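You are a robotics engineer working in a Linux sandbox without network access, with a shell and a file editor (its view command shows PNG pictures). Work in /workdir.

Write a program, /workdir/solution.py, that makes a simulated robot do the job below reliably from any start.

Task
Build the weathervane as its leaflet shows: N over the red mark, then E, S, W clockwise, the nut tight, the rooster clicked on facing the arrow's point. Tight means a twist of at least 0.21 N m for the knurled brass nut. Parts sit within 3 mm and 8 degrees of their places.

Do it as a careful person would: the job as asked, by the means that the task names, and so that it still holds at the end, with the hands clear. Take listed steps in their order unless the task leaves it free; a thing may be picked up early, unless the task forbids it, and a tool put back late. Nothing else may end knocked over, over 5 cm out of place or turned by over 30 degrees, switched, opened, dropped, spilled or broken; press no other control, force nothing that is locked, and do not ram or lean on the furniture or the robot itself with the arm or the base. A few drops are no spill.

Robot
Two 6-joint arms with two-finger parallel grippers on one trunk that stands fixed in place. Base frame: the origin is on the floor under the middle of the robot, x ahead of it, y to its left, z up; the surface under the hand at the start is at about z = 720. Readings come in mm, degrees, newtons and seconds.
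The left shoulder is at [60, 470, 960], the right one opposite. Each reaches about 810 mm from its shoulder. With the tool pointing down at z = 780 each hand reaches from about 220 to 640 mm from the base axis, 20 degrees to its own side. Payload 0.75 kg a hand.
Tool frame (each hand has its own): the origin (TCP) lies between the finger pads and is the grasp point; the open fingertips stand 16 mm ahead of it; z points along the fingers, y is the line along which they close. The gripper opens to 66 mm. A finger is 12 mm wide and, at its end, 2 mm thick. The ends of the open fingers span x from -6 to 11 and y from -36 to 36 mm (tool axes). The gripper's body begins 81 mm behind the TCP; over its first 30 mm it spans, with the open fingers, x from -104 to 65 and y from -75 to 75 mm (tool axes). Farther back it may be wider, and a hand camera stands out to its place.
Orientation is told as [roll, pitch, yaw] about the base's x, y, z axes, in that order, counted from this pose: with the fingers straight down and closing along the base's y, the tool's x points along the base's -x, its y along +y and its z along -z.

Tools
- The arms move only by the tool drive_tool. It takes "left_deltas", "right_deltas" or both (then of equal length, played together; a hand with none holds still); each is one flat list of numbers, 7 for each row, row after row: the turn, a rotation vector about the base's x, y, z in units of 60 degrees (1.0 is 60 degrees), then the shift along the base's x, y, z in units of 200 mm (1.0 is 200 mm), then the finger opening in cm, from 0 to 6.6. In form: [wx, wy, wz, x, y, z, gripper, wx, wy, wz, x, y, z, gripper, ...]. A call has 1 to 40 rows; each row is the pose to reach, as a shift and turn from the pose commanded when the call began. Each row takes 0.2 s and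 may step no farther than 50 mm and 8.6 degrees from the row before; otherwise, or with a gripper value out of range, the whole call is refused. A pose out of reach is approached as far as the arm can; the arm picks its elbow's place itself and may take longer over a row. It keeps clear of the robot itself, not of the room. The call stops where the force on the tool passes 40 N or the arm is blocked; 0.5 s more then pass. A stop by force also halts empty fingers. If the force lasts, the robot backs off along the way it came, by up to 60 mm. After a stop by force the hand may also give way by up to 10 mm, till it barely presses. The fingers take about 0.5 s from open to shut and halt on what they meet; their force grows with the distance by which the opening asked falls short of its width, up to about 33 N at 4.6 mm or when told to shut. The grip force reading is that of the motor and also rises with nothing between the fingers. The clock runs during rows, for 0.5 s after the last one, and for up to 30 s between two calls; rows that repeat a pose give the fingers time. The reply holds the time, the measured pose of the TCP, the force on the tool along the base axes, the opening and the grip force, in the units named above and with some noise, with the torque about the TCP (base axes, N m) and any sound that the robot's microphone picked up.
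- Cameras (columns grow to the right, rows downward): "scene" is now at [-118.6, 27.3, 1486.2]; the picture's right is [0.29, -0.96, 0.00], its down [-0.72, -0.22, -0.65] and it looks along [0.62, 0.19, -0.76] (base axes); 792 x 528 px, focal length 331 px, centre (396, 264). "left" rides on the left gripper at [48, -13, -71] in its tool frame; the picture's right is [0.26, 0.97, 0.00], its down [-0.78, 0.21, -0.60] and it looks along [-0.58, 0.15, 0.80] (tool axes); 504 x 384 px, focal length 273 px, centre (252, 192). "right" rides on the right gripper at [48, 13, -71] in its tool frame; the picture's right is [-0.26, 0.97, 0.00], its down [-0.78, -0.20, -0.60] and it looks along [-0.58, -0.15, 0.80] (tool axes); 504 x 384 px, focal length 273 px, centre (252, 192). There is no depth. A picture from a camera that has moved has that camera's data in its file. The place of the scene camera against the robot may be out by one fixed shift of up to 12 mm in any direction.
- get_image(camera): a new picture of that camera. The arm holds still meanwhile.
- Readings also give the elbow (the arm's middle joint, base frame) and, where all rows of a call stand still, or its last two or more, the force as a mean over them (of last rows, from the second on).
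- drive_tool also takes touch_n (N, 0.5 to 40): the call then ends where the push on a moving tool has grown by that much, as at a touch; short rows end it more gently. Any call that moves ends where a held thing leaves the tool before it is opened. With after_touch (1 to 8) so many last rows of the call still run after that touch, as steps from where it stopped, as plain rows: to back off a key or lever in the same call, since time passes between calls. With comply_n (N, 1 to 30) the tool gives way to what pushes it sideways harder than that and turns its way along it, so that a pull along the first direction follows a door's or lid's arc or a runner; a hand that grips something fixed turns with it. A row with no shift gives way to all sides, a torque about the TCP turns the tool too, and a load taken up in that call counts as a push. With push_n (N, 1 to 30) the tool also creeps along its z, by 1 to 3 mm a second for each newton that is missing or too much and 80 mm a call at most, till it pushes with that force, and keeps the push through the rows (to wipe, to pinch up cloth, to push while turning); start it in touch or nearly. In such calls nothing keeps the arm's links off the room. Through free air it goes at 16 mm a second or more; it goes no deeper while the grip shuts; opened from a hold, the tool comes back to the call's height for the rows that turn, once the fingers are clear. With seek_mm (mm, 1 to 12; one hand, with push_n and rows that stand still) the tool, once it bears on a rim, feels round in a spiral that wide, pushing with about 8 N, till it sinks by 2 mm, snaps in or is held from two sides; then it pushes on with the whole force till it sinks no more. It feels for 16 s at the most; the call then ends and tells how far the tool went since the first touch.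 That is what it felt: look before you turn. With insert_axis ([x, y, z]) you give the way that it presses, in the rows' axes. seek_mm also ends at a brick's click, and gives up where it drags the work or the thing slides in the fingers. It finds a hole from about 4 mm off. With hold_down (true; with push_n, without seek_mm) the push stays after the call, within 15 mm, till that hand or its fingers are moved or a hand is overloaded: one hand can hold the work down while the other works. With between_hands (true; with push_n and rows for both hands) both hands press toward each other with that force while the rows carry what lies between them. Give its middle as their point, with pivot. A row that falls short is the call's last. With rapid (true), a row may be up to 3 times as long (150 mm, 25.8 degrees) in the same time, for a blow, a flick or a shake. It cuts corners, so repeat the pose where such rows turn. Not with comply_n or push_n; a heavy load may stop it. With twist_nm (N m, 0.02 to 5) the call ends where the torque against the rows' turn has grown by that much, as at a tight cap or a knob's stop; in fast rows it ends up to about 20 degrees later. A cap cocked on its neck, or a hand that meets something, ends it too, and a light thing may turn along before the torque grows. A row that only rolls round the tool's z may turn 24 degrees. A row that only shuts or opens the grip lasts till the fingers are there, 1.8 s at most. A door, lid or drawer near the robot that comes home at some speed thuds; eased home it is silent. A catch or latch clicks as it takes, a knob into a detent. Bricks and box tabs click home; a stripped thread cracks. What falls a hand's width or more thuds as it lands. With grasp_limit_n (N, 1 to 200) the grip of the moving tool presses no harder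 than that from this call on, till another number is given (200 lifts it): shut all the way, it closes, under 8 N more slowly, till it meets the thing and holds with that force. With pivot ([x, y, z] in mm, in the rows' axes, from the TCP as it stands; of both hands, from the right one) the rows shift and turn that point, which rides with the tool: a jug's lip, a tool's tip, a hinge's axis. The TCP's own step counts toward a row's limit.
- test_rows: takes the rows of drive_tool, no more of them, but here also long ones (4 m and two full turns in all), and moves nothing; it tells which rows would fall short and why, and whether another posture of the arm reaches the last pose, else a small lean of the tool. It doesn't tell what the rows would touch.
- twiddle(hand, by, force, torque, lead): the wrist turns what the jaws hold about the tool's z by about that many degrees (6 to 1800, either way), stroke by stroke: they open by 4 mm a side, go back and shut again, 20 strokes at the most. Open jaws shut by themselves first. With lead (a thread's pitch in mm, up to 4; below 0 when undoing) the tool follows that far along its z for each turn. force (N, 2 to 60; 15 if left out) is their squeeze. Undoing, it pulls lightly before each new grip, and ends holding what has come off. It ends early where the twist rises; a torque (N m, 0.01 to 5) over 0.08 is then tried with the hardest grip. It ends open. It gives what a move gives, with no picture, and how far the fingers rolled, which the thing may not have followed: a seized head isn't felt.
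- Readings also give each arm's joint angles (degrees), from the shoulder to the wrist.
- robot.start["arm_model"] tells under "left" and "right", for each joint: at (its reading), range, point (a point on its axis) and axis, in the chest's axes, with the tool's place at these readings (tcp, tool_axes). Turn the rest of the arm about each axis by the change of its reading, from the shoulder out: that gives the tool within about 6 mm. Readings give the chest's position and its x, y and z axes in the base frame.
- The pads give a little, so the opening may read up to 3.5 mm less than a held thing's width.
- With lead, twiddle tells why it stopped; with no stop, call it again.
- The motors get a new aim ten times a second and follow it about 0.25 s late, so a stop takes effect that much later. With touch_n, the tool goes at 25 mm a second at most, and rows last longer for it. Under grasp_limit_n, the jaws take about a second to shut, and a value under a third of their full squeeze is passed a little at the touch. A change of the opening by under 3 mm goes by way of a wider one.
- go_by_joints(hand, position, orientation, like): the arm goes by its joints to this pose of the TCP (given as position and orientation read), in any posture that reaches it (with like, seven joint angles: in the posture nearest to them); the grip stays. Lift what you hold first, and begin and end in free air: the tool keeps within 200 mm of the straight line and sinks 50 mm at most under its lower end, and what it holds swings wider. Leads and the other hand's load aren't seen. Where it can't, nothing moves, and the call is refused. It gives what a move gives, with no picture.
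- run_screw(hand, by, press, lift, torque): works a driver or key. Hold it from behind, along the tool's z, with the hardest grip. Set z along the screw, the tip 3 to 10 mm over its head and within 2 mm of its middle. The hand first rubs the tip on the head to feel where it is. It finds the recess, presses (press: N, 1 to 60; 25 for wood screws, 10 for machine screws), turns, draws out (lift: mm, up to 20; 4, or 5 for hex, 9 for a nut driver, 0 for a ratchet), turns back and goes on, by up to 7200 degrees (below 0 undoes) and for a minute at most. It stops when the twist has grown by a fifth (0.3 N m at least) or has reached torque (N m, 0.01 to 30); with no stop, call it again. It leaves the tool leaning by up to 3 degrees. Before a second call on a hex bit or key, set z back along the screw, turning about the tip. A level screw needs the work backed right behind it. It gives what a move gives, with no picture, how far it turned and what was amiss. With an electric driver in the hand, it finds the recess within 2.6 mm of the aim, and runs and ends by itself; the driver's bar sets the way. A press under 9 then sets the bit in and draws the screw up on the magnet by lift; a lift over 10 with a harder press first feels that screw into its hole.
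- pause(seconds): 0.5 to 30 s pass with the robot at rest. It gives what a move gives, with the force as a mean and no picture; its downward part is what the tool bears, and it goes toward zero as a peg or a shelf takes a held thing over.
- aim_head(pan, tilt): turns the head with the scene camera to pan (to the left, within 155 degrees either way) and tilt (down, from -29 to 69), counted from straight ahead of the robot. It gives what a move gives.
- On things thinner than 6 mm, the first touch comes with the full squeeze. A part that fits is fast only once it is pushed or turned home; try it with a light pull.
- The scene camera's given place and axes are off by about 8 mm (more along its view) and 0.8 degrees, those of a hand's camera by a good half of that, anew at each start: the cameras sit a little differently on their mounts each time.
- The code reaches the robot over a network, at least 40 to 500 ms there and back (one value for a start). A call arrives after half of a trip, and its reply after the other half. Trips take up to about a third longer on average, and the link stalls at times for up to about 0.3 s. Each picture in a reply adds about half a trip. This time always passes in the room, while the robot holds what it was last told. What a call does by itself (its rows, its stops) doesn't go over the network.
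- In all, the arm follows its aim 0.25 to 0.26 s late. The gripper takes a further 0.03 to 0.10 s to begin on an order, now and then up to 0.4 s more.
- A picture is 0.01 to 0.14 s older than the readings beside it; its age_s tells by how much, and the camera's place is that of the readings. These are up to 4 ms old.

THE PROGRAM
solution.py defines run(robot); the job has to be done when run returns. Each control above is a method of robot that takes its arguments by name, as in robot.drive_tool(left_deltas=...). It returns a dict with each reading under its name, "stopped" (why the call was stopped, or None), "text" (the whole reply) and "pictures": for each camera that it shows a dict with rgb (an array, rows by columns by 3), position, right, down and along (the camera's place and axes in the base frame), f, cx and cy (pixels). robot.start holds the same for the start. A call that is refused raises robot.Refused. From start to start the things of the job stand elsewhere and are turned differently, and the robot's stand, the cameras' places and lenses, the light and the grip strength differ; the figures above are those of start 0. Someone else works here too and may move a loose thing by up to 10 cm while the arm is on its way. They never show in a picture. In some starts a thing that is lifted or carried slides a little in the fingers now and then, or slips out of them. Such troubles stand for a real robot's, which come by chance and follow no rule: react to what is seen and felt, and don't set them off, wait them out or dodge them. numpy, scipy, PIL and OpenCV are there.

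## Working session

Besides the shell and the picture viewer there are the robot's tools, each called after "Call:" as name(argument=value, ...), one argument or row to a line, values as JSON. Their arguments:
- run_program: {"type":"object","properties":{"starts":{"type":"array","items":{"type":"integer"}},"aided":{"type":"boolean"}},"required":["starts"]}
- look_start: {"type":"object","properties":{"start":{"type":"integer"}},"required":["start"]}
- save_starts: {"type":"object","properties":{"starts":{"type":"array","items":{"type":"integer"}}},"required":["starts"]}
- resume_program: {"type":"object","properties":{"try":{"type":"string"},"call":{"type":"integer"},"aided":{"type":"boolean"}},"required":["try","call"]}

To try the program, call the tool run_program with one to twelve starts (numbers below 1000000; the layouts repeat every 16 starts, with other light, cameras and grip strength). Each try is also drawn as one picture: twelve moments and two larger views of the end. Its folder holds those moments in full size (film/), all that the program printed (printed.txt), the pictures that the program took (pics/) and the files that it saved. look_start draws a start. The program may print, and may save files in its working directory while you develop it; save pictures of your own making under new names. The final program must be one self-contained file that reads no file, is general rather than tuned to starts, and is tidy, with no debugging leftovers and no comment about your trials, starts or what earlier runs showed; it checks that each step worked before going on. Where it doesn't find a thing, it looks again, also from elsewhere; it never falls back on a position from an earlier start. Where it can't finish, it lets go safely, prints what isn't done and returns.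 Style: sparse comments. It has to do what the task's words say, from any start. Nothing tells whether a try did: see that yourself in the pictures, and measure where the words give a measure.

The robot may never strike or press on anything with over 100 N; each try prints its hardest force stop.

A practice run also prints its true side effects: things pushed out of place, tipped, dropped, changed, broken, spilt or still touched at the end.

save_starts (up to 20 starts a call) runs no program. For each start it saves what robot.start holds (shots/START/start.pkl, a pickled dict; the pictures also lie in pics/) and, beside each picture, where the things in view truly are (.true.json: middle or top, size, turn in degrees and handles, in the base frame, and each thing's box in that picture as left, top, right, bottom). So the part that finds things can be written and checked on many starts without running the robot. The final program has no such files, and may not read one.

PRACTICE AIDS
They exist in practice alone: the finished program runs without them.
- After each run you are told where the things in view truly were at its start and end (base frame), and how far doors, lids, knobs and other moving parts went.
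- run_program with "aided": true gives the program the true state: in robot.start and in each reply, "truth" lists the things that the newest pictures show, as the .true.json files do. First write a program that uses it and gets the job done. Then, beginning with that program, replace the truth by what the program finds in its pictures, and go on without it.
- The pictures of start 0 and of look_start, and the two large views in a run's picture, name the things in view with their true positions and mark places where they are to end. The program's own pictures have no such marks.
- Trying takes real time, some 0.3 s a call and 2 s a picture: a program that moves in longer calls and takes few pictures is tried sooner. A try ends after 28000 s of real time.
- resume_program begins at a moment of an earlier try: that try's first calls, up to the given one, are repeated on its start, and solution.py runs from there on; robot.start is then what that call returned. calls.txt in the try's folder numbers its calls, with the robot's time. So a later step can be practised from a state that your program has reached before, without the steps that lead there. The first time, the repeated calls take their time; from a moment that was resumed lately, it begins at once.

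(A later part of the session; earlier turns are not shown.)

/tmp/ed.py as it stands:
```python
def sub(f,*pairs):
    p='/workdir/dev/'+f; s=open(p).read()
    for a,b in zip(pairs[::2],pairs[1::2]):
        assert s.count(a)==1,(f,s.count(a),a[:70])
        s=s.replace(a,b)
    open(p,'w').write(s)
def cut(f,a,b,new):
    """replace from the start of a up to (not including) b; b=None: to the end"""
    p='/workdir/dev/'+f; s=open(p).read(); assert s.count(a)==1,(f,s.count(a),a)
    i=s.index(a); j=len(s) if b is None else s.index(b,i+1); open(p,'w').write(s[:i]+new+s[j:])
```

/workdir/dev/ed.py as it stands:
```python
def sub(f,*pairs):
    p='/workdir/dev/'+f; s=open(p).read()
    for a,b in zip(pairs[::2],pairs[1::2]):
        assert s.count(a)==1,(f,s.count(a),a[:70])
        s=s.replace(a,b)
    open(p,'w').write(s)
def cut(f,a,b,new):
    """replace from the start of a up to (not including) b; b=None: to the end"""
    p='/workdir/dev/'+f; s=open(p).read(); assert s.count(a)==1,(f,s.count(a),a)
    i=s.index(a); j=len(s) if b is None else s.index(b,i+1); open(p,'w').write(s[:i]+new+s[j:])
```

Call:
run_program(
  starts=[8,9,10,11,12,13,14,15,16,17,18,22],
  aided=true,
)

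```text
start 8: the program ran to its end; ended at 1102 s after 439 calls; force stops 0; side effects: none; picture: runs/020_start8/film.png
truly, at the start (base frame, mm): weathervane base middle [481.0, 12.0, 831.0], turned -89.0 degrees; louvred cupola middle [498.0, 132.0, 755.0], turned -89.0 degrees; copper roof middle [555.0, 237.0, 745.0], turned 166.0 degrees; large copper ball middle [572.0, 135.0, 734.0], turned 172.0 degrees; compass cross middle [357.0, 179.0, 737.0], turned -89.0 degrees; small copper ball middle [495.0, -95.0, 739.0], turned -163.0 degrees; north letter middle [317.0, -122.0, 754.0], turned -89.0 degrees; east letter middle [381.0, -191.0, 754.0], turned -89.0 degrees; south letter middle [319.0, -192.0, 754.0], turned -89.0 degrees; west letter middle [379.0, -121.0, 754.0], turned -89.0 degrees; vane arrow middle [290.0, -130.0, 746.0], turned 89.0 degrees; knurled brass nut middle [356.0, 26.0, 736.0], turned -47.0 degrees; painted rooster middle [455.0, -148.0, 777.0], turned -89.0 degrees; grey parts board middle [411.0, 10.0, 730.0], turned -89.0 degrees; single flag base middle [640.0, 125.0, 741.0], turned -90.0 degrees
truly, at the end (base frame, mm): weathervane base middle [338.0, -11.0, 831.0], turned -104.0 degrees; louvred cupola middle [338.0, -11.0, 775.0], turned -104.0 degrees; copper roof middle [338.0, -10.0, 818.0], turned 167.0 degrees; large copper ball middle [338.0, -11.0, 849.0], turned 74.0 degrees; compass cross middle [338.0, -10.0, 871.0], turned -104.0 degrees; small copper ball middle [338.0, -10.0, 889.0], turned 142.0 degrees; north letter middle [318.0, -122.0, 754.0], turned -89.0 degrees; east letter middle [382.0, -191.0, 754.0], turned -89.0 degrees; south letter middle [320.0, -192.0,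 754.0], turned -89.0 degrees; west letter middle [380.0, -121.0, 754.0], turned -89.0 degrees; vane arrow middle [417.0, -214.0, 746.0], turned 90.0 degrees; knurled brass nut middle [338.0, -11.0, 906.0], turned -171.0 degrees; painted rooster middle [456.0, -148.0, 777.0], turned -89.0 degrees; long-staffed vintage flag cloth middle [624.0, 555.0, 1067.0]
truly, parts that move: table tool drawer slides from 0 (shut) to 300 (open) mm: 0 at the start, 0 to 0 on the way, 0 at the end
Traceback (most recent call last):
  File "solution.py", line 2592, in run
    step(); k+=1; mark_job(rec,b,k)
    ~~~~^^
  File "solution.py", line 2416, in attempt
    return step()
  File "solution.py", line 2454, in next_step
    step()
    ~~~~^^
  File "solution.py", line 2329, in tighten
    twists += [twist] * (twist > 0.2)
              ~~~~~~~~^~~~~~~~~~~~~~~
TypeError: can't multiply sequence by non-int of type 'numpy.bool'
439 calls ["the nut isn't known to be tight", "the N isn't in its slot", "the E isn't in its slot", "the S isn't in its slot", "the W isn't in its slot", "the arrow isn't on", "the rooster isn't on"]

start 9: the program ran to its end; ended at 930 s after 378 calls; force stops 0; side effects: none; picture: runs/020_start9/film.png
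truly, at the start (base frame, mm): weathervane base middle [540.0, 160.0, 831.0], turned -90.0 degrees; louvred cupola middle [585.0, 283.0, 755.0], turned -179.0 degrees; copper roof middle [555.0, 380.0, 746.0], turned -90.0 degrees; large copper ball middle [331.0, -99.0, 743.0], turned 130.0 degrees; compass cross middle [420.0, 330.0, 737.0], turned -90.0 degrees; small copper ball middle [306.0, 131.0, 730.0], turned -35.0 degrees; north letter middle [373.0, 30.0, 754.0], turned -90.0 degrees; east letter middle [435.0, -40.0, 754.0], turned -90.0 degrees; south letter middle [373.0, -40.0, 754.0], turned -90.0 degrees; west letter middle [435.0, 30.0, 754.0], turned -90.0 degrees; vane arrow middle [575.0, 0.0, 746.0], turned -90.0 degrees; knurled brass nut middle [379.0, 197.0, 736.0], turned -131.0 degrees; painted rooster middle [510.0, 1.0, 777.0], turned -90.0 degrees; grey parts board middle [470.0, 160.0, 730.0], turned -90.0 degrees
truly, at the end (base frame, mm): weathervane base middle [489.0, 201.0, 831.0], turned -118.0 degrees; louvred cupola middle [489.0, 201.0, 775.0], turned 152.0 degrees; copper roof middle [488.0, 200.0, 818.0], turned 61.0 degrees; large copper ball middle [488.0, 201.0, 849.0], turned 24.0 degrees; compass cross middle [489.0, 200.0, 871.0], turned 151.0 degrees; small copper ball middle [488.0, 200.0, 889.0], turned -150.0 degrees; north letter middle [373.0, 30.0, 754.0], turned -90.0 degrees; east letter middle [435.0, -40.0, 754.0], turned -90.0 degrees; south letter middle [373.0, -40.0, 754.0], turned -90.0 degrees; west letter middle [435.0, 30.0, 754.0], turned -90.0 degrees; vane arrow middle [470.0, -62.0, 746.0], turned -91.0 degrees; knurled brass nut middle [489.0, 201.0, 906.0], turned 175.0 degrees; painted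 rooster middle [510.0, 1.0, 777.0], turned -90.0 degrees
truly, parts that move: table tool drawer slides from 0 (shut) to 300 (open) mm: 0 at the start, 0 to 0 on the way, 0 at the end
Traceback (most recent call last):
  File "solution.py", line 2592, in run
    step(); k+=1; mark_job(rec,b,k)
    ~~~~^^
  File "solution.py", line 2416, in attempt
    return step()
  File "solution.py", line 2454, in next_step
    step()
    ~~~~^^
  File "solution.py", line 2329, in tighten
    twists += [twist] * (twist > 0.2)
              ~~~~~~~~^~~~~~~~~~~~~~~
TypeError: can't multiply sequence by non-int of type 'numpy.bool'
378 calls ["the nut isn't known to be tight", "the N isn't in its slot", "the E isn't in its slot", "the S isn't in its slot", "the W isn't in its slot", "the arrow isn't on", "the rooster isn't on"]

start 10: the program ran to its end; ended at 1046 s after 433 calls; force stops 0; side effects: none; picture: runs/020_start10/film.png
truly, at the start (base frame, mm): weathervane base middle [449.0, 124.0, 831.0], turned 42.0 degrees; louvred cupola middle [410.0, 240.0, 755.0], turned -45.0 degrees; copper roof middle [384.0, 360.0, 745.0], turned 120.0 degrees; large copper ball middle [420.0, -123.0, 734.0], turned -55.0 degrees; compass cross middle [276.0, 177.0, 737.0], turned -45.0 degrees; small copper ball middle [574.0, 96.0, 739.0], turned 115.0 degrees; north letter middle [455.0, -69.0, 754.0], turned -45.0 degrees; east letter middle [548.0, -74.0, 754.0], turned -45.0 degrees; south letter middle [504.0, -118.0, 754.0], turned -45.0 degrees; west letter middle [499.0, -25.0, 754.0], turned -45.0 degrees; vane arrow middle [510.0, -83.0, 746.0], turned 133.0 degrees; knurled brass nut middle [363.0, -23.0, 736.0], turned 134.0 degrees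; painted rooster middle [572.0, 8.0, 777.0], turned -45.0 degrees; grey parts board middle [431.0, 92.0, 730.0], turned -45.0 degrees; single flag base middle [506.0, 329.0, 741.0], turned -45.0 degrees; small navy stick flag middle [500.0, 450.0, 723.0], turned -47.0 degrees
truly, at the end (base frame, mm): weathervane base middle [303.0, 107.0, 831.0], turned 27.0 degrees; louvred cupola middle [304.0, 107.0, 775.0], turned -63.0 degrees; copper roof middle [303.0, 107.0, 818.0], turned 28.0 degrees; large copper ball middle [304.0, 108.0, 849.0], turned -30.0 degrees; compass cross middle [304.0, 108.0, 871.0], turned -63.0 degrees; small copper ball middle [303.0, 108.0, 889.0], turned 149.0 degrees; north letter middle [454.0, -69.0, 754.0], turned -45.0 degrees; east letter middle [548.0, -74.0, 754.0], turned -45.0 degrees; south letter middle [504.0, -118.0, 754.0], turned -45.0 degrees; west letter middle [498.0, -25.0, 754.0], turned -45.0 degrees; vane arrow middle [510.0, -83.0, 746.0], turned 133.0 degrees; knurled brass nut middle [303.0, 107.0, 906.0], turned 128.0 degrees; painted rooster middle [572.0, 8.0, 777.0], turned -45.0 degrees; long-staffed vintage flag cloth middle [190.0, 621.0, 1067.0]; single flag base middle [506.0, 329.0, 741.0], turned -45.0 degrees
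truly, parts that move: table tool drawer slides from 0 (shut) to 300 (open) mm: 0 at the start, 0 to 0 on the way, 0 at the end
Setback: the cupola isn't where it was
Traceback (most recent call last):
  File "solution.py", line 2592, in run
    step(); k+=1; mark_job(rec,b,k)
    ~~~~^^
  File "solution.py", line 2416, in attempt
    return step()
  File "solution.py", line 2454, in next_step
    step()
    ~~~~^^
  File "solution.py", line 2329, in tighten
    twists += [twist] * (twist > 0.2)
              ~~~~~~~~^~~~~~~~~~~~~~~
TypeError: can't multiply sequence by non-int of type 'numpy.bool'
433 calls ["the nut isn't known to be tight", "the N isn't in its slot", "the E isn't in its slot", "the S isn't in its slot", "the W isn't in its slot", "the arrow isn't on", "the rooster isn't on"]

start 11: the program ran to its end; ended at 991 s after 400 calls; force stops 0; side effects: none; picture: runs/020_start11/film.png
truly, at the start (base frame, mm): weathervane base middle [482.0, -5.0, 831.0], turned -90.0 degrees; louvred cupola middle [502.0, 115.0, 755.0], turned -90.0 degrees; copper roof middle [497.0, 215.0, 746.0], turned -90.0 degrees; large copper ball middle [607.0, 257.0, 734.0], turned -156.0 degrees; compass cross middle [362.0, 165.0, 737.0], turned -90.0 degrees; small copper ball middle [578.0, 168.0, 730.0], turned -18.0 degrees; north letter middle [315.0, -135.0, 754.0], turned -90.0 degrees; east letter middle [377.0, -205.0, 754.0], turned -90.0 degrees; south letter middle [315.0, -205.0, 754.0], turned -90.0 degrees; west letter middle [377.0, -135.0, 754.0], turned -90.0 degrees; vane arrow middle [517.0, -165.0, 746.0], turned -90.0 degrees; knurled brass nut middle [393.0, -48.0, 736.0], turned 111.0 degrees; painted rooster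 middle [452.0, -164.0, 777.0], turned -90.0 degrees; grey parts board middle [412.0, -5.0, 730.0], turned -90.0 degrees; single flag base middle [640.0, 125.0, 741.0], turned -90.0 degrees
truly, at the end (base frame, mm): weathervane base middle [333.0, 14.0, 831.0], turned -91.0 degrees; louvred cupola middle [333.0, 14.0, 775.0], turned 179.0 degrees; copper roof middle [332.0, 14.0, 818.0], turned -1.0 degrees; large copper ball middle [333.0, 14.0, 849.0], turned 129.0 degrees; compass cross middle [332.0, 14.0, 871.0], turned 88.0 degrees; small copper ball middle [332.0, 14.0, 889.0], turned -112.0 degrees; north letter middle [316.0, -135.0, 754.0], turned -90.0 degrees; east letter middle [378.0, -205.0, 754.0], turned -90.0 degrees; south letter middle [316.0, -205.0, 754.0], turned -90.0 degrees; west letter middle [378.0, -135.0, 754.0], turned -90.0 degrees; vane arrow middle [518.0, -165.0, 746.0], turned -90.0 degrees; knurled brass nut middle [333.0, 14.0, 906.0], turned -24.0 degrees; painted rooster middle [453.0, -164.0, 777.0], turned -90.0 degrees; long-staffed vintage flag cloth middle [624.0, 555.0, 1067.0]
truly, parts that move: table tool drawer slides from 0 (shut) to 300 (open) mm: 0 at the start, 0 to 0 on the way, 0 at the end
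Traceback (most recent call last):
  File "solution.py", line 2592, in run
    step(); k+=1; mark_job(rec,b,k)
    ~~~~^^
  File "solution.py", line 2416, in attempt
    return step()
  File "solution.py", line 2454, in next_step
    step()
    ~~~~^^
  File "solution.py", line 2329, in tighten
    twists += [twist] * (twist > 0.2)
              ~~~~~~~~^~~~~~~~~~~~~~~
TypeError: can't multiply sequence by non-int of type 'numpy.bool'
400 calls ["the nut isn't known to be tight", "the N isn't in its slot", "the E isn't in its slot", "the S isn't in its slot", "the W isn't in its slot", "the arrow isn't on", "the rooster isn't on"]

start 12: the program ran to its end; ended at 371 s after 103 calls; force stops 0; side effects: none; picture: runs/020_start12/film.png
truly, at the start (base frame, mm): weathervane base middle [445.0, 177.0, 831.0], turned -45.0 degrees; louvred cupola middle [375.0, 276.0, 755.0], turned -45.0 degrees; copper roof middle [346.0, 366.0, 746.0], turned -137.0 degrees; large copper ball middle [508.0, 296.0, 734.0], turned -36.0 degrees; compass cross middle [240.0, 212.0, 737.0], turned -45.0 degrees; small copper ball middle [384.0, 22.0, 739.0], turned -144.0 degrees; north letter middle [419.0, -33.0, 754.0], turned -45.0 degrees; east letter middle [513.0, -39.0, 754.0], turned -45.0 degrees; south letter middle [469.0, -83.0, 754.0], turned -45.0 degrees; west letter middle [463.0, 11.0, 754.0], turned -45.0 degrees; vane arrow middle [583.0, 89.0, 746.0], turned -45.0 degrees; knurled brass nut middle [519.0, -148.0, 729.0], turned 110.0 degrees; painted rooster middle [537.0, 43.0, 777.0], turned -45.0 degrees; grey parts board middle [396.0, 127.0, 730.0], turned -45.0 degrees; single flag base middle [470.0, 364.0, 741.0], turned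 -45.0 degrees; small navy stick flag middle [464.0, 486.0, 723.0], turned -47.0 degrees
truly, at the end (base frame, mm): weathervane base middle [489.0, 220.0, 831.0], turned -27.0 degrees; louvred cupola middle [375.0, 275.0, 755.0], turned -45.0 degrees; copper roof middle [346.0, 366.0, 746.0], turned -137.0 degrees; large copper ball middle [508.0, 296.0, 734.0], turned -36.0 degrees; compass cross middle [240.0, 212.0, 737.0], turned -45.0 degrees; small copper ball middle [384.0, 22.0, 739.0], turned -144.0 degrees; north letter middle [419.0, -34.0, 754.0], turned -45.0 degrees; east letter middle [513.0, -39.0, 754.0], turned -45.0 degrees; south letter middle [469.0, -83.0, 754.0], turned -45.0 degrees; west letter middle [463.0, 10.0, 754.0], turned -45.0 degrees; vane arrow middle [609.0, 57.0, 746.0], turned -61.0 degrees; knurled brass nut middle [519.0, -148.0, 729.0], turned 110.0 degrees; painted rooster middle [537.0, 43.0, 777.0], turned -45.0 degrees; long-staffed vintage flag cloth middle [154.0, 656.0, 1067.0]; single flag base middle [470.0, 364.0, 741.0], turned -45.0 degrees
truly, parts that move: table tool drawer slides from 0 (shut) to 300 (open) mm: 0 at the start, 0 to 0 on the way, 0 at the end
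Setback: the base slipped out of the left hand
Traceback (most recent call last):
  File "solution.py", line 2416, in attempt
    return step()
  File "solution.py", line 2356, in prepare
    site, relays = choose_site(self.rig, self.rig.scene())
                   ~~~~~~~~~~~^^^^^^^^^^^^^^^^^^^^^^^^^^^^
  File "solution.py", line 1505, in choose_site
    (sites, costs), tried = rate_sites(rig, scene), []
                            ~~~~~~~~~~^^^^^^^^^^^^
  File "solution.py", line 1361, in rate_sites
    base, board = scene["base"], scene["board"]
                  ~~~~~^^^^^^^^
KeyError: 'base'
103 calls ["the cupola isn't on", "the roof isn't on", "the large ball isn't on", "the cross isn't on", "the small ball isn't on", "the nut isn't on", "the nut isn't known to be tight", "the N isn't in its slot", "the E isn't in its slot", "the S isn't in its slot", "the W isn't in its slot", "the arrow isn't on", "the rooster isn't on"]

start 13: the program ran to its end; ended at 1157 s after 483 calls; force stops 0; side effects: none; picture: runs/020_start13/film.png
truly, at the start (base frame, mm): weathervane base middle [481.0, 141.0, 831.0], turned -45.0 degrees; louvred cupola middle [410.0, 240.0, 755.0], turned -45.0 degrees; copper roof middle [368.0, 334.0, 746.0], turned -139.0 degrees; large copper ball middle [425.0, -95.0, 743.0], turned 173.0 degrees; compass cross middle [276.0, 177.0, 737.0], turned -45.0 degrees; small copper ball middle [379.0, 1.0, 739.0], turned -173.0 degrees; north letter middle [455.0, -69.0, 754.0], turned -45.0 degrees; east letter middle [548.0, -74.0, 754.0], turned -45.0 degrees; south letter middle [504.0, -118.0, 754.0], turned -45.0 degrees; west letter middle [499.0, -25.0, 754.0], turned -45.0 degrees; vane arrow middle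 [619.0, 53.0, 746.0], turned -45.0 degrees; knurled brass nut middle [493.0, 28.0, 736.0], turned -130.0 degrees; painted rooster middle [572.0, 8.0, 777.0], turned -45.0 degrees; grey parts board middle [431.0, 92.0, 730.0], turned -45.0 degrees; single flag base middle [506.0, 329.0, 741.0], turned -45.0 degrees; table tool drawer middle [362.0, 192.0, 608.0], slid to 0.0 (shut 0.0, open 300.0)
truly, at the end (base frame, mm): weathervane base middle [341.0, 66.0, 831.0], turned -47.0 degrees; louvred cupola middle [342.0, 66.0, 775.0], turned 133.0 degrees; copper roof middle [341.0, 65.0, 818.0], turned -137.0 degrees; large copper ball middle [342.0, 66.0, 849.0], turned 120.0 degrees; compass cross middle [341.0, 66.0, 871.0], turned 43.0 degrees; small copper ball middle [342.0, 65.0, 889.0], turned 7.0 degrees; north letter middle [454.0, -68.0, 754.0], turned -45.0 degrees; east letter middle [548.0, -74.0, 754.0], turned -45.0 degrees; south letter middle [504.0, -118.0, 754.0], turned -45.0 degrees; west letter middle [498.0, -25.0, 754.0], turned -45.0 degrees; vane arrow middle [618.0, 53.0, 746.0], turned -45.0 degrees; knurled brass nut middle [341.0, 66.0, 906.0], turned 154.0 degrees; painted rooster middle [572.0, 8.0, 777.0], turned -45.0 degrees; long-staffed vintage flag cloth middle [190.0, 621.0, 1067.0]; single flag base middle [506.0, 329.0, 741.0], turned -45.0 degrees
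truly, parts that move: table tool drawer slides from 0 (shut) to 300 (open) mm: 0 at the start, 0 to 0 on the way, 0 at the end
Setback: the fingers didn't get the nut
Traceback (most recent call last):
  File "solution.py", line 2592, in run
    step(); k+=1; mark_job(rec,b,k)
    ~~~~^^
  File "solution.py", line 2416, in attempt
    return step()
  File "solution.py", line 2454, in next_step
    step()
    ~~~~^^
  File "solution.py", line 2329, in tighten
    twists += [twist] * (twist > 0.2)
              ~~~~~~~~^~~~~~~~~~~~~~~
TypeError: can't multiply sequence by non-int of type 'numpy.bool'
483 calls ["the nut isn't known to be tight", "the N isn't in its slot", "the E isn't in its slot", "the S isn't in its slot", "the W isn't in its slot", "the arrow isn't on", "the rooster isn't on"]

start 14: the program ran to its end; ended at 1217 s after 469 calls; force stops 0; side effects: none; picture: runs/020_start14/film.png
truly, at the start (base frame, mm): weathervane base middle [436.0, 84.0, 831.0], turned -131.0 degrees; louvred cupola middle [410.0, 240.0, 755.0], turned -45.0 degrees; copper roof middle [402.0, 405.0, 740.0], turned -118.0 degrees; large copper ball middle [463.0, -135.0, 743.0], turned 8.0 degrees; compass cross middle [276.0, 177.0, 737.0], turned -45.0 degrees; small copper ball middle [607.0, -132.0, 732.0], turned 151.0 degrees; north letter middle [455.0, -69.0, 754.0], turned -45.0 degrees; east letter middle [548.0, -74.0, 754.0], turned -45.0 degrees; south letter middle [504.0, -118.0, 754.0], turned -45.0 degrees; west letter middle [499.0, -25.0, 754.0], turned -45.0 degrees; vane arrow middle [619.0, 53.0, 746.0], turned -45.0 degrees; knurled brass nut middle [399.0, -45.0, 736.0], turned 173.0 degrees; painted rooster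 middle [572.0, 8.0, 777.0], turned -45.0 degrees; grey parts board middle [431.0, 92.0, 730.0], turned -45.0 degrees; single flag base middle [506.0, 329.0, 741.0], turned -45.0 degrees
truly, at the end (base frame, mm): weathervane base middle [300.0, 113.0, 831.0], turned -134.0 degrees; louvred cupola middle [300.0, 112.0, 775.0], turned 137.0 degrees; copper roof middle [300.0, 112.0, 818.0], turned 46.0 degrees; large copper ball middle [300.0, 113.0, 849.0], turned -22.0 degrees; compass cross middle [300.0, 113.0, 871.0], turned -134.0 degrees; small copper ball middle [299.0, 112.0, 889.0], turned -94.0 degrees; north letter middle [454.0, -68.0, 754.0], turned -45.0 degrees; east letter middle [548.0, -73.0, 754.0], turned -45.0 degrees; south letter middle [504.0, -117.0, 754.0], turned -45.0 degrees; west letter middle [498.0, -24.0, 754.0], turned -45.0 degrees; vane arrow middle [619.0, 54.0, 746.0], turned -45.0 degrees; knurled brass nut middle [300.0, 113.0, 906.0], turned 20.0 degrees; painted rooster middle [572.0, 8.0, 777.0], turned -45.0 degrees; long-staffed vintage flag cloth middle [190.0, 621.0, 1067.0]; single flag base middle [506.0, 329.0, 741.0], turned -45.0 degrees
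truly, parts that move: table tool drawer slides from 0 (shut) to 300 (open) mm: 0 at the start, 0 to 0 on the way, 0 at the end
Setback: the cross slipped out of the left hand
Traceback (most recent call last):
  File "solution.py", line 2592, in run
    step(); k+=1; mark_job(rec,b,k)
    ~~~~^^
  File "solution.py", line 2416, in attempt
    return step()
  File "solution.py", line 2454, in next_step
    step()
    ~~~~^^
  File "solution.py", line 2329, in tighten
    twists += [twist] * (twist > 0.2)
              ~~~~~~~~^~~~~~~~~~~~~~~
TypeError: can't multiply sequence by non-int of type 'numpy.bool'
469 calls ["the nut isn't known to be tight", "the N isn't in its slot", "the E isn't in its slot", "the S isn't in its slot", "the W isn't in its slot", "the arrow isn't on", "the rooster isn't on"]

start 15: the program ran to its end; ended at 1547 s after 510 calls; force stops 3, the hardest at 40 N; side effects: none; picture: runs/020_start15/film.png
truly, at the start (base frame, mm): weathervane base middle [445.0, 177.0, 831.0], turned -45.0 degrees; louvred cupola middle [375.0, 305.0, 755.0], turned 47.0 degrees; copper roof middle [301.0, 343.0, 746.0], turned -45.0 degrees; large copper ball middle [390.0, -62.0, 743.0], turned 175.0 degrees; compass cross middle [240.0, 212.0, 737.0], turned -45.0 degrees; small copper ball middle [553.0, -115.0, 732.0], turned -26.0 degrees; north letter middle [419.0, -33.0, 754.0], turned -45.0 degrees; east letter middle [513.0, -39.0, 754.0], turned -45.0 degrees; south letter middle [469.0, -83.0, 754.0], turned -45.0 degrees; west letter middle [463.0, 11.0, 754.0], turned -45.0 degrees; vane arrow middle [583.0, 88.0, 746.0], turned -45.0 degrees; knurled brass nut middle [310.0, 129.0, 736.0], turned 119.0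 degrees; painted rooster middle [537.0, 43.0, 777.0], turned -45.0 degrees; grey parts board middle [396.0, 127.0, 730.0], turned -45.0 degrees; single flag base middle [470.0, 364.0, 741.0], turned -45.0 degrees
truly, at the end (base frame, mm): weathervane base middle [426.0, 185.0, 831.0], turned -57.0 degrees; louvred cupola middle [426.0, 184.0, 775.0], turned -58.0 degrees; copper roof middle [426.0, 185.0, 818.0], turned 124.0 degrees; large copper ball middle [426.0, 184.0, 849.0], turned -164.0 degrees; compass cross middle [426.0, 184.0, 871.0], turned -57.0 degrees; small copper ball middle [426.0, 184.0, 889.0], turned 143.0 degrees; north letter middle [420.0, -33.0, 754.0], turned -45.0 degrees; east letter middle [513.0, -39.0, 754.0], turned -45.0 degrees; south letter middle [469.0, -83.0, 754.0], turned -45.0 degrees; west letter middle [463.0, 11.0, 754.0], turned -45.0 degrees; vane arrow middle [365.0, 18.0, 746.0], turned 30.0 degrees; knurled brass nut middle [426.0, 185.0, 906.0], turned 62.0 degrees; painted rooster middle [537.0, 43.0, 777.0], turned -45.0 degrees; long-staffed vintage flag cloth middle [155.0, 656.0, 1067.0]; single flag base middle [470.0, 364.0, 741.0], turned -45.0 degrees
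truly, parts that move: table tool drawer slides from 0 (shut) to 300 (open) mm: 0 at the start, 0 to 0 on the way, 0 at the end
Setback: the left arm was stopped on its way
Setback: the cross slipped out of the left hand
Setback: the right arm can't reach there
Traceback (most recent call last):
  File "solution.py", line 2592, in run
    step(); k+=1; mark_job(rec,b,k)
    ~~~~^^
  File "solution.py", line 2416, in attempt
    return step()
  File "solution.py", line 2454, in next_step
    step()
    ~~~~^^
  File "solution.py", line 2329, in tighten
    twists += [twist] * (twist > 0.2)
              ~~~~~~~~^~~~~~~~~~~~~~~
TypeError: can't multiply sequence by non-int of type 'numpy.bool'
510 calls ["the nut isn't known to be tight", "the N isn't in its slot", "the E isn't in its slot", "the S isn't in its slot", "the W isn't in its slot", "the arrow isn't on", "the rooster isn't on"]

start 16: the program ran to its end; ended at 1197 s after 477 calls; force stops 0; side effects: none; picture: runs/020_start16/film.png
truly, at the start (base frame, mm): weathervane base middle [490.0, 10.0, 831.0], turned -90.0 degrees; louvred cupola middle [555.0, 114.0, 755.0], turned 0.0 degrees; copper roof middle [555.0, 253.0, 746.0], turned -91.0 degrees; large copper ball middle [504.0, 182.0, 743.0], turned -177.0 degrees; compass cross middle [370.0, 180.0, 737.0], turned -90.0 degrees; small copper ball middle [267.0, -187.0, 730.0], turned -33.0 degrees; north letter middle [323.0, -120.0, 754.0], turned -90.0 degrees; east letter middle [385.0, -190.0, 754.0], turned -90.0 degrees; south letter middle [323.0, -190.0, 754.0], turned -90.0 degrees; west letter middle [385.0, -120.0, 754.0], turned -90.0 degrees; vane arrow middle [519.0, -204.0, 746.0], turned 76.0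 degrees; knurled brass nut middle [351.0, -69.0, 736.0], turned -78.0 degrees; painted rooster middle [460.0, -149.0, 777.0], turned -90.0 degrees; grey parts board middle [420.0, 10.0, 730.0], turned -90.0 degrees; single flag base middle [640.0, 125.0, 741.0], turned -90.0 degrees
truly, at the end (base frame, mm): weathervane base middle [361.0, 12.0, 831.0], turned -152.0 degrees; louvred cupola middle [362.0, 12.0, 775.0], turned 28.0 degrees; copper roof middle [362.0, 12.0, 818.0], turned 29.0 degrees; large copper ball middle [362.0, 12.0, 849.0], turned 37.0 degrees; compass cross middle [362.0, 12.0, 871.0], turned 118.0 degrees; small copper ball middle [362.0, 12.0, 889.0], turned -177.0 degrees; north letter middle [323.0, -120.0, 754.0], turned -90.0 degrees; east letter middle [385.0, -190.0, 754.0], turned -90.0 degrees; south letter middle [323.0, -190.0, 754.0], turned -90.0 degrees; west letter middle [385.0, -120.0, 754.0], turned -90.0 degrees; vane arrow middle [519.0, -204.0, 746.0], turned 76.0 degrees; knurled brass nut middle [361.0, 12.0, 906.0], turned 93.0 degrees; painted rooster middle [460.0, -149.0, 777.0], turned -90.0 degrees; long-staffed vintage flag cloth middle [624.0, 555.0, 1067.0]
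truly, parts that move: table tool drawer slides from 0 (shut) to 300 (open) mm: 0 at the start, 0 to 0 on the way, 0 at the end
Setback: the large ball isn't where it was
Traceback (most recent call last):
  File "solution.py", line 2592, in run
    step(); k+=1; mark_job(rec,b,k)
    ~~~~^^
  File "solution.py", line 2416, in attempt
    return step()
  File "solution.py", line 2454, in next_step
    step()
    ~~~~^^
  File "solution.py", line 2329, in tighten
    twists += [twist] * (twist > 0.2)
              ~~~~~~~~^~~~~~~~~~~~~~~
TypeError: can't multiply sequence by non-int of type 'numpy.bool'
477 calls ["the nut isn't known to be tight", "the N isn't in its slot", "the E isn't in its slot", "the S isn't in its slot", "the W isn't in its slot", "the arrow isn't on", "the rooster isn't on"]

start 17: the program ran to its end; ended at 1242 s after 462 calls; force stops 1, the hardest at 40 N; side effects: none; picture: runs/020_start17/film.png
truly, at the start (base frame, mm): weathervane base middle [488.0, 11.0, 831.0], turned -90.0 degrees; louvred cupola middle [544.0, 114.0, 755.0], turned 11.0 degrees; copper roof middle [502.0, 231.0, 746.0], turned -90.0 degrees; large copper ball middle [283.0, -11.0, 743.0], turned -15.0 degrees; compass cross middle [367.0, 180.0, 737.0], turned -90.0 degrees; small copper ball middle [369.0, -72.0, 739.0], turned 105.0 degrees; north letter middle [321.0, -120.0, 754.0], turned -90.0 degrees; east letter middle [383.0, -190.0, 754.0], turned -90.0 degrees; south letter middle [321.0, -190.0, 754.0], turned -90.0 degrees; west letter middle [383.0, -120.0, 754.0], turned -90.0 degrees; vane arrow middle [523.0, -149.0, 746.0], turned -90.0 degrees; knurled brass nut middle [410.0, -249.0, 736.0], turned -166.0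 degrees; painted rooster middle [458.0, -149.0, 777.0], turned -90.0 degrees; grey parts board middle [418.0, 11.0, 730.0], turned -90.0 degrees; single flag base middle [640.0, 125.0, 741.0], turned -90.0 degrees
truly, at the end (base frame, mm): weathervane base middle [343.0, -11.0, 831.0], turned -75.0 degrees; louvred cupola middle [344.0, -11.0, 775.0], turned 15.0 degrees; copper roof middle [343.0, -11.0, 818.0], turned 16.0 degrees; large copper ball middle [343.0, -11.0, 849.0], turned -96.0 degrees; compass cross middle [343.0, -11.0, 871.0], turned -75.0 degrees; small copper ball middle [343.0, -10.0, 889.0], turned 54.0 degrees; north letter middle [321.0, -120.0, 754.0], turned -90.0 degrees; east letter middle [383.0, -190.0, 754.0], turned -90.0 degrees; south letter middle [321.0, -190.0, 754.0], turned -90.0 degrees; west letter middle [383.0, -120.0, 754.0], turned -90.0 degrees; vane arrow middle [523.0, -150.0, 746.0], turned -90.0 degrees; knurled brass nut middle [343.0, -11.0, 906.0], turned 141.0 degrees; painted rooster middle [458.0, -149.0, 777.0], turned -90.0 degrees; long-staffed vintage flag cloth middle [624.0, 555.0, 1067.0]
truly, parts that move: table tool drawer slides from 0 (shut) to 300 (open) mm: 0 at the start, 0 to 0 on the way, 0 at the end
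Traceback (most recent call last):
  File "solution.py", line 2592, in run
    step(); k+=1; mark_job(rec,b,k)
    ~~~~^^
  File "solution.py", line 2416, in attempt
    return step()
  File "solution.py", line 2454, in next_step
    step()
    ~~~~^^
  File "solution.py", line 2329, in tighten
    twists += [twist] * (twist > 0.2)
              ~~~~~~~~^~~~~~~~~~~~~~~
TypeError: can't multiply sequence by non-int of type 'numpy.bool'
462 calls ["the nut isn't known to be tight", "the N isn't in its slot", "the E isn't in its slot", "the S isn't in its slot", "the W isn't in its slot", "the arrow isn't on", "the rooster isn't on"]

start 18: the program ran to its end; ended at 1214 s after 465 calls; force stops 0; side effects: none; picture: runs/020_start18/film.png
truly, at the start (base frame, mm): weathervane base middle [451.0, 165.0, 831.0], turned -45.0 degrees; louvred cupola middle [350.0, 449.0, 746.0], turned 9.0 degrees; copper roof middle [306.0, 331.0, 746.0], turned -45.0 degrees; large copper ball middle [515.0, -132.0, 743.0], turned -7.0 degrees; compass cross middle [246.0, 200.0, 737.0], turned -45.0 degrees; small copper ball middle [541.0, 326.0, 730.0], turned 36.0 degrees; north letter middle [425.0, -45.0, 754.0], turned -45.0 degrees; east letter middle [518.0, -50.0, 754.0], turned -45.0 degrees; south letter middle [474.0, -94.0, 754.0], turned -45.0 degrees; west letter middle [468.0, -1.0, 754.0], turned -45.0 degrees; vane arrow middle [589.0, 77.0, 746.0], turned -45.0 degrees; knurled brass nut middle [353.0, -10.0, 736.0], turned 50.0 degrees; painted rooster middle [542.0, 32.0, 777.0], turned -45.0 degrees; single flag base middle [470.0, 364.0, 741.0], turned -45.0 degrees; grey parts board middle [401.0, 116.0, 730.0], turned -45.0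 degrees; small navy stick flag middle [464.0, 486.0, 723.0], turned -47.0 degrees
truly, at the end (base frame, mm): weathervane base middle [373.0, 119.0, 831.0], turned -43.0 degrees; louvred cupola middle [373.0, 119.0, 775.0], turned 137.0 degrees; copper roof middle [373.0, 119.0, 818.0], turned -43.0 degrees; large copper ball middle [373.0, 119.0, 849.0], turned -53.0 degrees; compass cross middle [372.0, 119.0, 871.0], turned -43.0 degrees; small copper ball middle [372.0, 119.0, 889.0], turned 6.0 degrees; north letter middle [424.0, -45.0, 754.0], turned -45.0 degrees; east letter middle [518.0, -50.0, 754.0], turned -45.0 degrees; south letter middle [474.0, -94.0, 754.0], turned -45.0 degrees; west letter middle [468.0, -1.0, 754.0], turned -45.0 degrees; vane arrow middle [588.0, 77.0, 746.0], turned -45.0 degrees; knurled brass nut middle [373.0, 119.0, 906.0], turned 40.0 degrees; painted rooster middle [557.0, -2.0, 777.0], turned -60.0 degrees; long-staffed vintage flag cloth middle [155.0, 656.0, 1067.0]; single flag base middle [470.0, 364.0, 741.0], turned -45.0 degrees
truly, parts that move: table tool drawer slides from 0 (shut) to 300 (open) mm: 0 at the start, 0 to 0 on the way, 0 at the end
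Setback: the cross doesn't sit right
Traceback (most recent call last):
  File "solution.py", line 2592, in run
    step(); k+=1; mark_job(rec,b,k)
    ~~~~^^
  File "solution.py", line 2416, in attempt
    return step()
  File "solution.py", line 2454, in next_step
    step()
    ~~~~^^
  File "solution.py", line 2329, in tighten
    twists += [twist] * (twist > 0.2)
              ~~~~~~~~^~~~~~~~~~~~~~~
TypeError: can't multiply sequence by non-int of type 'numpy.bool'
465 calls ["the nut isn't known to be tight", "the N isn't in its slot", "the E isn't in its slot", "the S isn't in its slot", "the W isn't in its slot", "the arrow isn't on", "the rooster isn't on"]

start 22: the program ran to its end; ended at 1287 s after 510 calls; force stops 0; side effects: none; picture: runs/020_start22/film.png
truly, at the start (base frame, mm): weathervane base middle [488.0, 133.0, 832.0], turned -88.0 degrees; louvred cupola middle [503.0, 253.0, 755.0], turned -88.0 degrees; copper roof middle [584.0, 368.0, 742.0], turned 72.0 degrees; large copper ball middle [264.0, 48.0, 734.0], turned -51.0 degrees; compass cross middle [362.0, 298.0, 737.0], turned -88.0 degrees; small copper ball middle [378.0, 180.0, 739.0], turned -128.0 degrees; north letter middle [326.0, -3.0, 755.0], turned -88.0 degrees; east letter middle [390.0, -71.0, 755.0], turned -88.0 degrees; south letter middle [328.0, -73.0, 755.0], turned -88.0 degrees; west letter middle [388.0, -1.0, 754.0], turned -88.0 degrees; vane arrow middle [529.0, -26.0, 746.0], turned -88.0 degrees; knurled brass nut middle [279.0, -72.0, 732.0], turned -143.0 degrees; painted rooster middle [464.0, -27.0, 777.0], turned -88.0 degrees; grey parts board middle [418.0, 130.0, 731.0], turned -88.0 degrees
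truly, at the end (base frame, mm): weathervane base middle [471.0, 132.0, 831.0], turned -110.0 degrees; louvred cupola middle [471.0, 132.0, 775.0], turned -110.0 degrees; copper roof middle [471.0, 132.0, 818.0], turned -110.0 degrees; large copper ball middle [471.0, 132.0, 849.0], turned -8.0 degrees; compass cross middle [471.0, 132.0, 871.0], turned 70.0 degrees; small copper ball middle [471.0, 132.0, 889.0], turned -138.0 degrees; north letter middle [323.0, -3.0, 754.0], turned -88.0 degrees; east letter middle [387.0, -71.0, 754.0], turned -88.0 degrees; south letter middle [325.0, -73.0, 754.0], turned -88.0 degrees; west letter middle [385.0, -1.0, 754.0], turned -88.0 degrees; vane arrow middle [528.0, -88.0, 746.0], turned -89.0 degrees; knurled brass nut middle [471.0, 132.0, 906.0], turned -66.0 degrees; painted rooster middle [461.0, -28.0, 777.0], turned -88.0 degrees; long-staffed vintage flag cloth middle [624.0, 655.0, 1067.0]
Traceback (most recent call last):
  File "solution.py", line 2592, in run
    step(); k+=1; mark_job(rec,b,k)
    ~~~~^^
  File "solution.py", line 2416, in attempt
    return step()
  File "solution.py", line 2454, in next_step
    step()
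    ~~~~^^
  File "solution.py", line 2329, in tighten
    twists += [twist] * (twist > 0.2)
              ~~~~~~~~^~~~~~~~~~~~~~~
TypeError: can't multiply sequence by non-int of type 'numpy.bool'
510 calls ["the nut isn't known to be tight", "the N isn't in its slot", "the E isn't in its slot", "the S isn't in its slot", "the W isn't in its slot", "the arrow isn't on", "the rooster isn't on"]
```

```bash
cd /workdir/dev; python3 - <<'E'
from ed import *
sub('p9_job.py','twists += [twist] * (twist > 0.2)','twists += [twist] if twist > 0.2 else []')
E
grep -n "\] \* (" p*.py | cut -c1-170; cd ../runs; for s in 12 13; do echo == $s; grep -v "cands\| found\|  read\|MOVED" 020_start$s/trace.txt | grep -B7 -A3 "RAISE" | cut -c1-230; done
```

```text
p1_geom.py:28:    side = unit(b - a)[::-1] * (-width / 2, width / 2)
p1_geom.py:33:    return ring(0.5, 0, n)[:, :2] * (wx, wz) + (x, z)
p1_geom.py:86:        points, n1, n2 = a[edge] + part[:, None] * (b - a)[edge], n1[edge], n2[edge]
p3_vision.py:59:        tangents = normals[:, ::-1] * (-1, 1)
p3_vision.py:103:        normals = unit(self.view.project(apply(pose, self.points + 0.1 * self.along)) - pixels)[:, ::-1] * (1, -1)
p6_rig.py:71:            inward = unit((arm.origin - tool)[:3, 3] * (1, 1, 0))
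p7_plan.py:289:    tilts = [0] * (name not in LETTERS) + [tilt for tilt in TUMBLES[name] if lying and tilt not in (50, 180)]
p9_job.py:433:        steps += [("the nut isn't known to be tight", self.tighten if self.tightenings < 2 else None)] * (not self.tight)
p9_job.py:439:        return steps + [("the rooster isn't on", partial(self.mount, "rooster"))] * (not self.parts["rooster"].built)
== 12
[53 208s 1339r] == step 1 cpu 214
[60 255s 1932r] took arrow L25 w5 x-25(9.9) open 3.9 L.arr:64 L.E:- L.W:- L.roo:- err [ 0.3 -0.   0.7]
[62 257s 1938r]  lifted L.arr:67 in hand [-0.   0.5  1.2  1.3  0.  -0.1] 3.9
[64 260s 1943r]   see (199.2 101.5 41.1 y-15.7 l0.1) L.van:- L.boa:91 L.arr:71 (198.9 100.9 41.3 y-15.6 l0.2) T(198 102 41 y-15 l2)
[70 269s 1957r]  set down L.arr:65 L.E:- L.roo:- (612.6 65.4 728.4 y-59.7 l0.9) arrow true [609.0, 57.0, 746.0] yaw -61.0 tilt 0 z [729.0, 762.0]
[75 284s 1980r] took base L50 w8 x0(4.2) open 7.8 L.bas:70 L.cup:- L.lar:- err [-0.3 -0.1  0.3]
[78 293s 1998r] !! drive_tool ['stopped in row 7 (left hand): the held thing left the tool; the commanded pose is now the measured one']
[79 294s 1999r] RAISE the base slipped out of the left hand 
[79 294s 1999r] TROUBLE None  [None, None]
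[81 300s 2015r]  base (388.6 148.2 732.8 y-106.3 l0.5) (486.3 228.0 732.8 y-117.4 l0.5) base true [489.0, 220.0, 831.0] yaw -27.0 tilt 0 z [729.0, 934.0]
[102 349s 2101r]  reloc 10 R.bas:- R.bas:- R.bas:71 R.bas:72 L.boa:59 L.boa:77 L.boa:45 L.boa:40 L.boa:63 R.boa:55 R.boa:78 R.boa:76 R.boa:57 R.boa:56 err [   4. -185.   -2.] yaw 90 lean 0/0
== 13
[324 756s 2624r]   see (0.3 0.2 212.3 y0.2 l0.3) R.van:64 L.van:75 R.bas:72 R.nut:69 R.rod:72 L.bas:83 L.nut:69 L.rod:- (0.2 0.1 213.3 y0.3 l0.8) T(0 1 213 y-126 l2)
[327 762s 2630r]  thread True [ 0.3 -0.7 -0.2  0.2  0.1 -0.2] [5.5, -0.7, 8.4] T(0 0 176 y-125 l0)
[332 766s 2638r]   see (-0.0 0.0 176.0 y0.0 l0.0) R.van:66 L.van:74 R.bas:76 R.nut:65 R.rod:83 L.bas:80 L.nut:73 L.rod:69 (-0.1 -0.5 175.2 y0.4 l1.0) T(0 0 176 y-125 l0)
[332 766s 2638r] mounted nut [0.5 5.2 0.9] T(0 0 176 y-125 l0)
[332 766s 2638r] == step 8 cpu 395
[335 776s 2647r]   see (0.0 0.0 175.2 y0.0 l0.0) L.van:71 L.bas:75 L.nut:76 L.rod:72 (-0.0 0.2 175.0 y7.3 l0.1) T(0 0 176 y-125 l0)
[339 785s 2656r]   see (0.0 0.0 175.2 y0.0 l0.0) R.van:58 L.van:69 R.bas:64 R.nut:54 R.rod:- L.bas:70 L.nut:73 L.rod:74 (-0.1 0.2 175.4 y5.1 l0.1) T(0 0 176 y-125 l0)
[342 792s 2662r] RAISE the fingers didn't get the nut 
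[342 792s 2662r] TROUBLE None  [None, None]
[345 800s 2674r]  base (351.2 63.6 730.0 y-43.7 l0.3) (351.2 63.6 730.0 y-43.7 l0.3) base true [346.0, 64.0, 831.0] yaw -44.0 tilt 0 z [729.0, 934.0]
[367 857s 2734r]  reloc 10 R.bas:- R.bas:- R.bas:- R.bas:75 L.boa:75 L.boa:94 L.boa:74 L.boa:87 L.boa:75 R.boa:72 R.boa:77 R.boa:72 R.boa:87 R.boa:63 err [ 1. -1.  1.] yaw -0 lean 0/0
```

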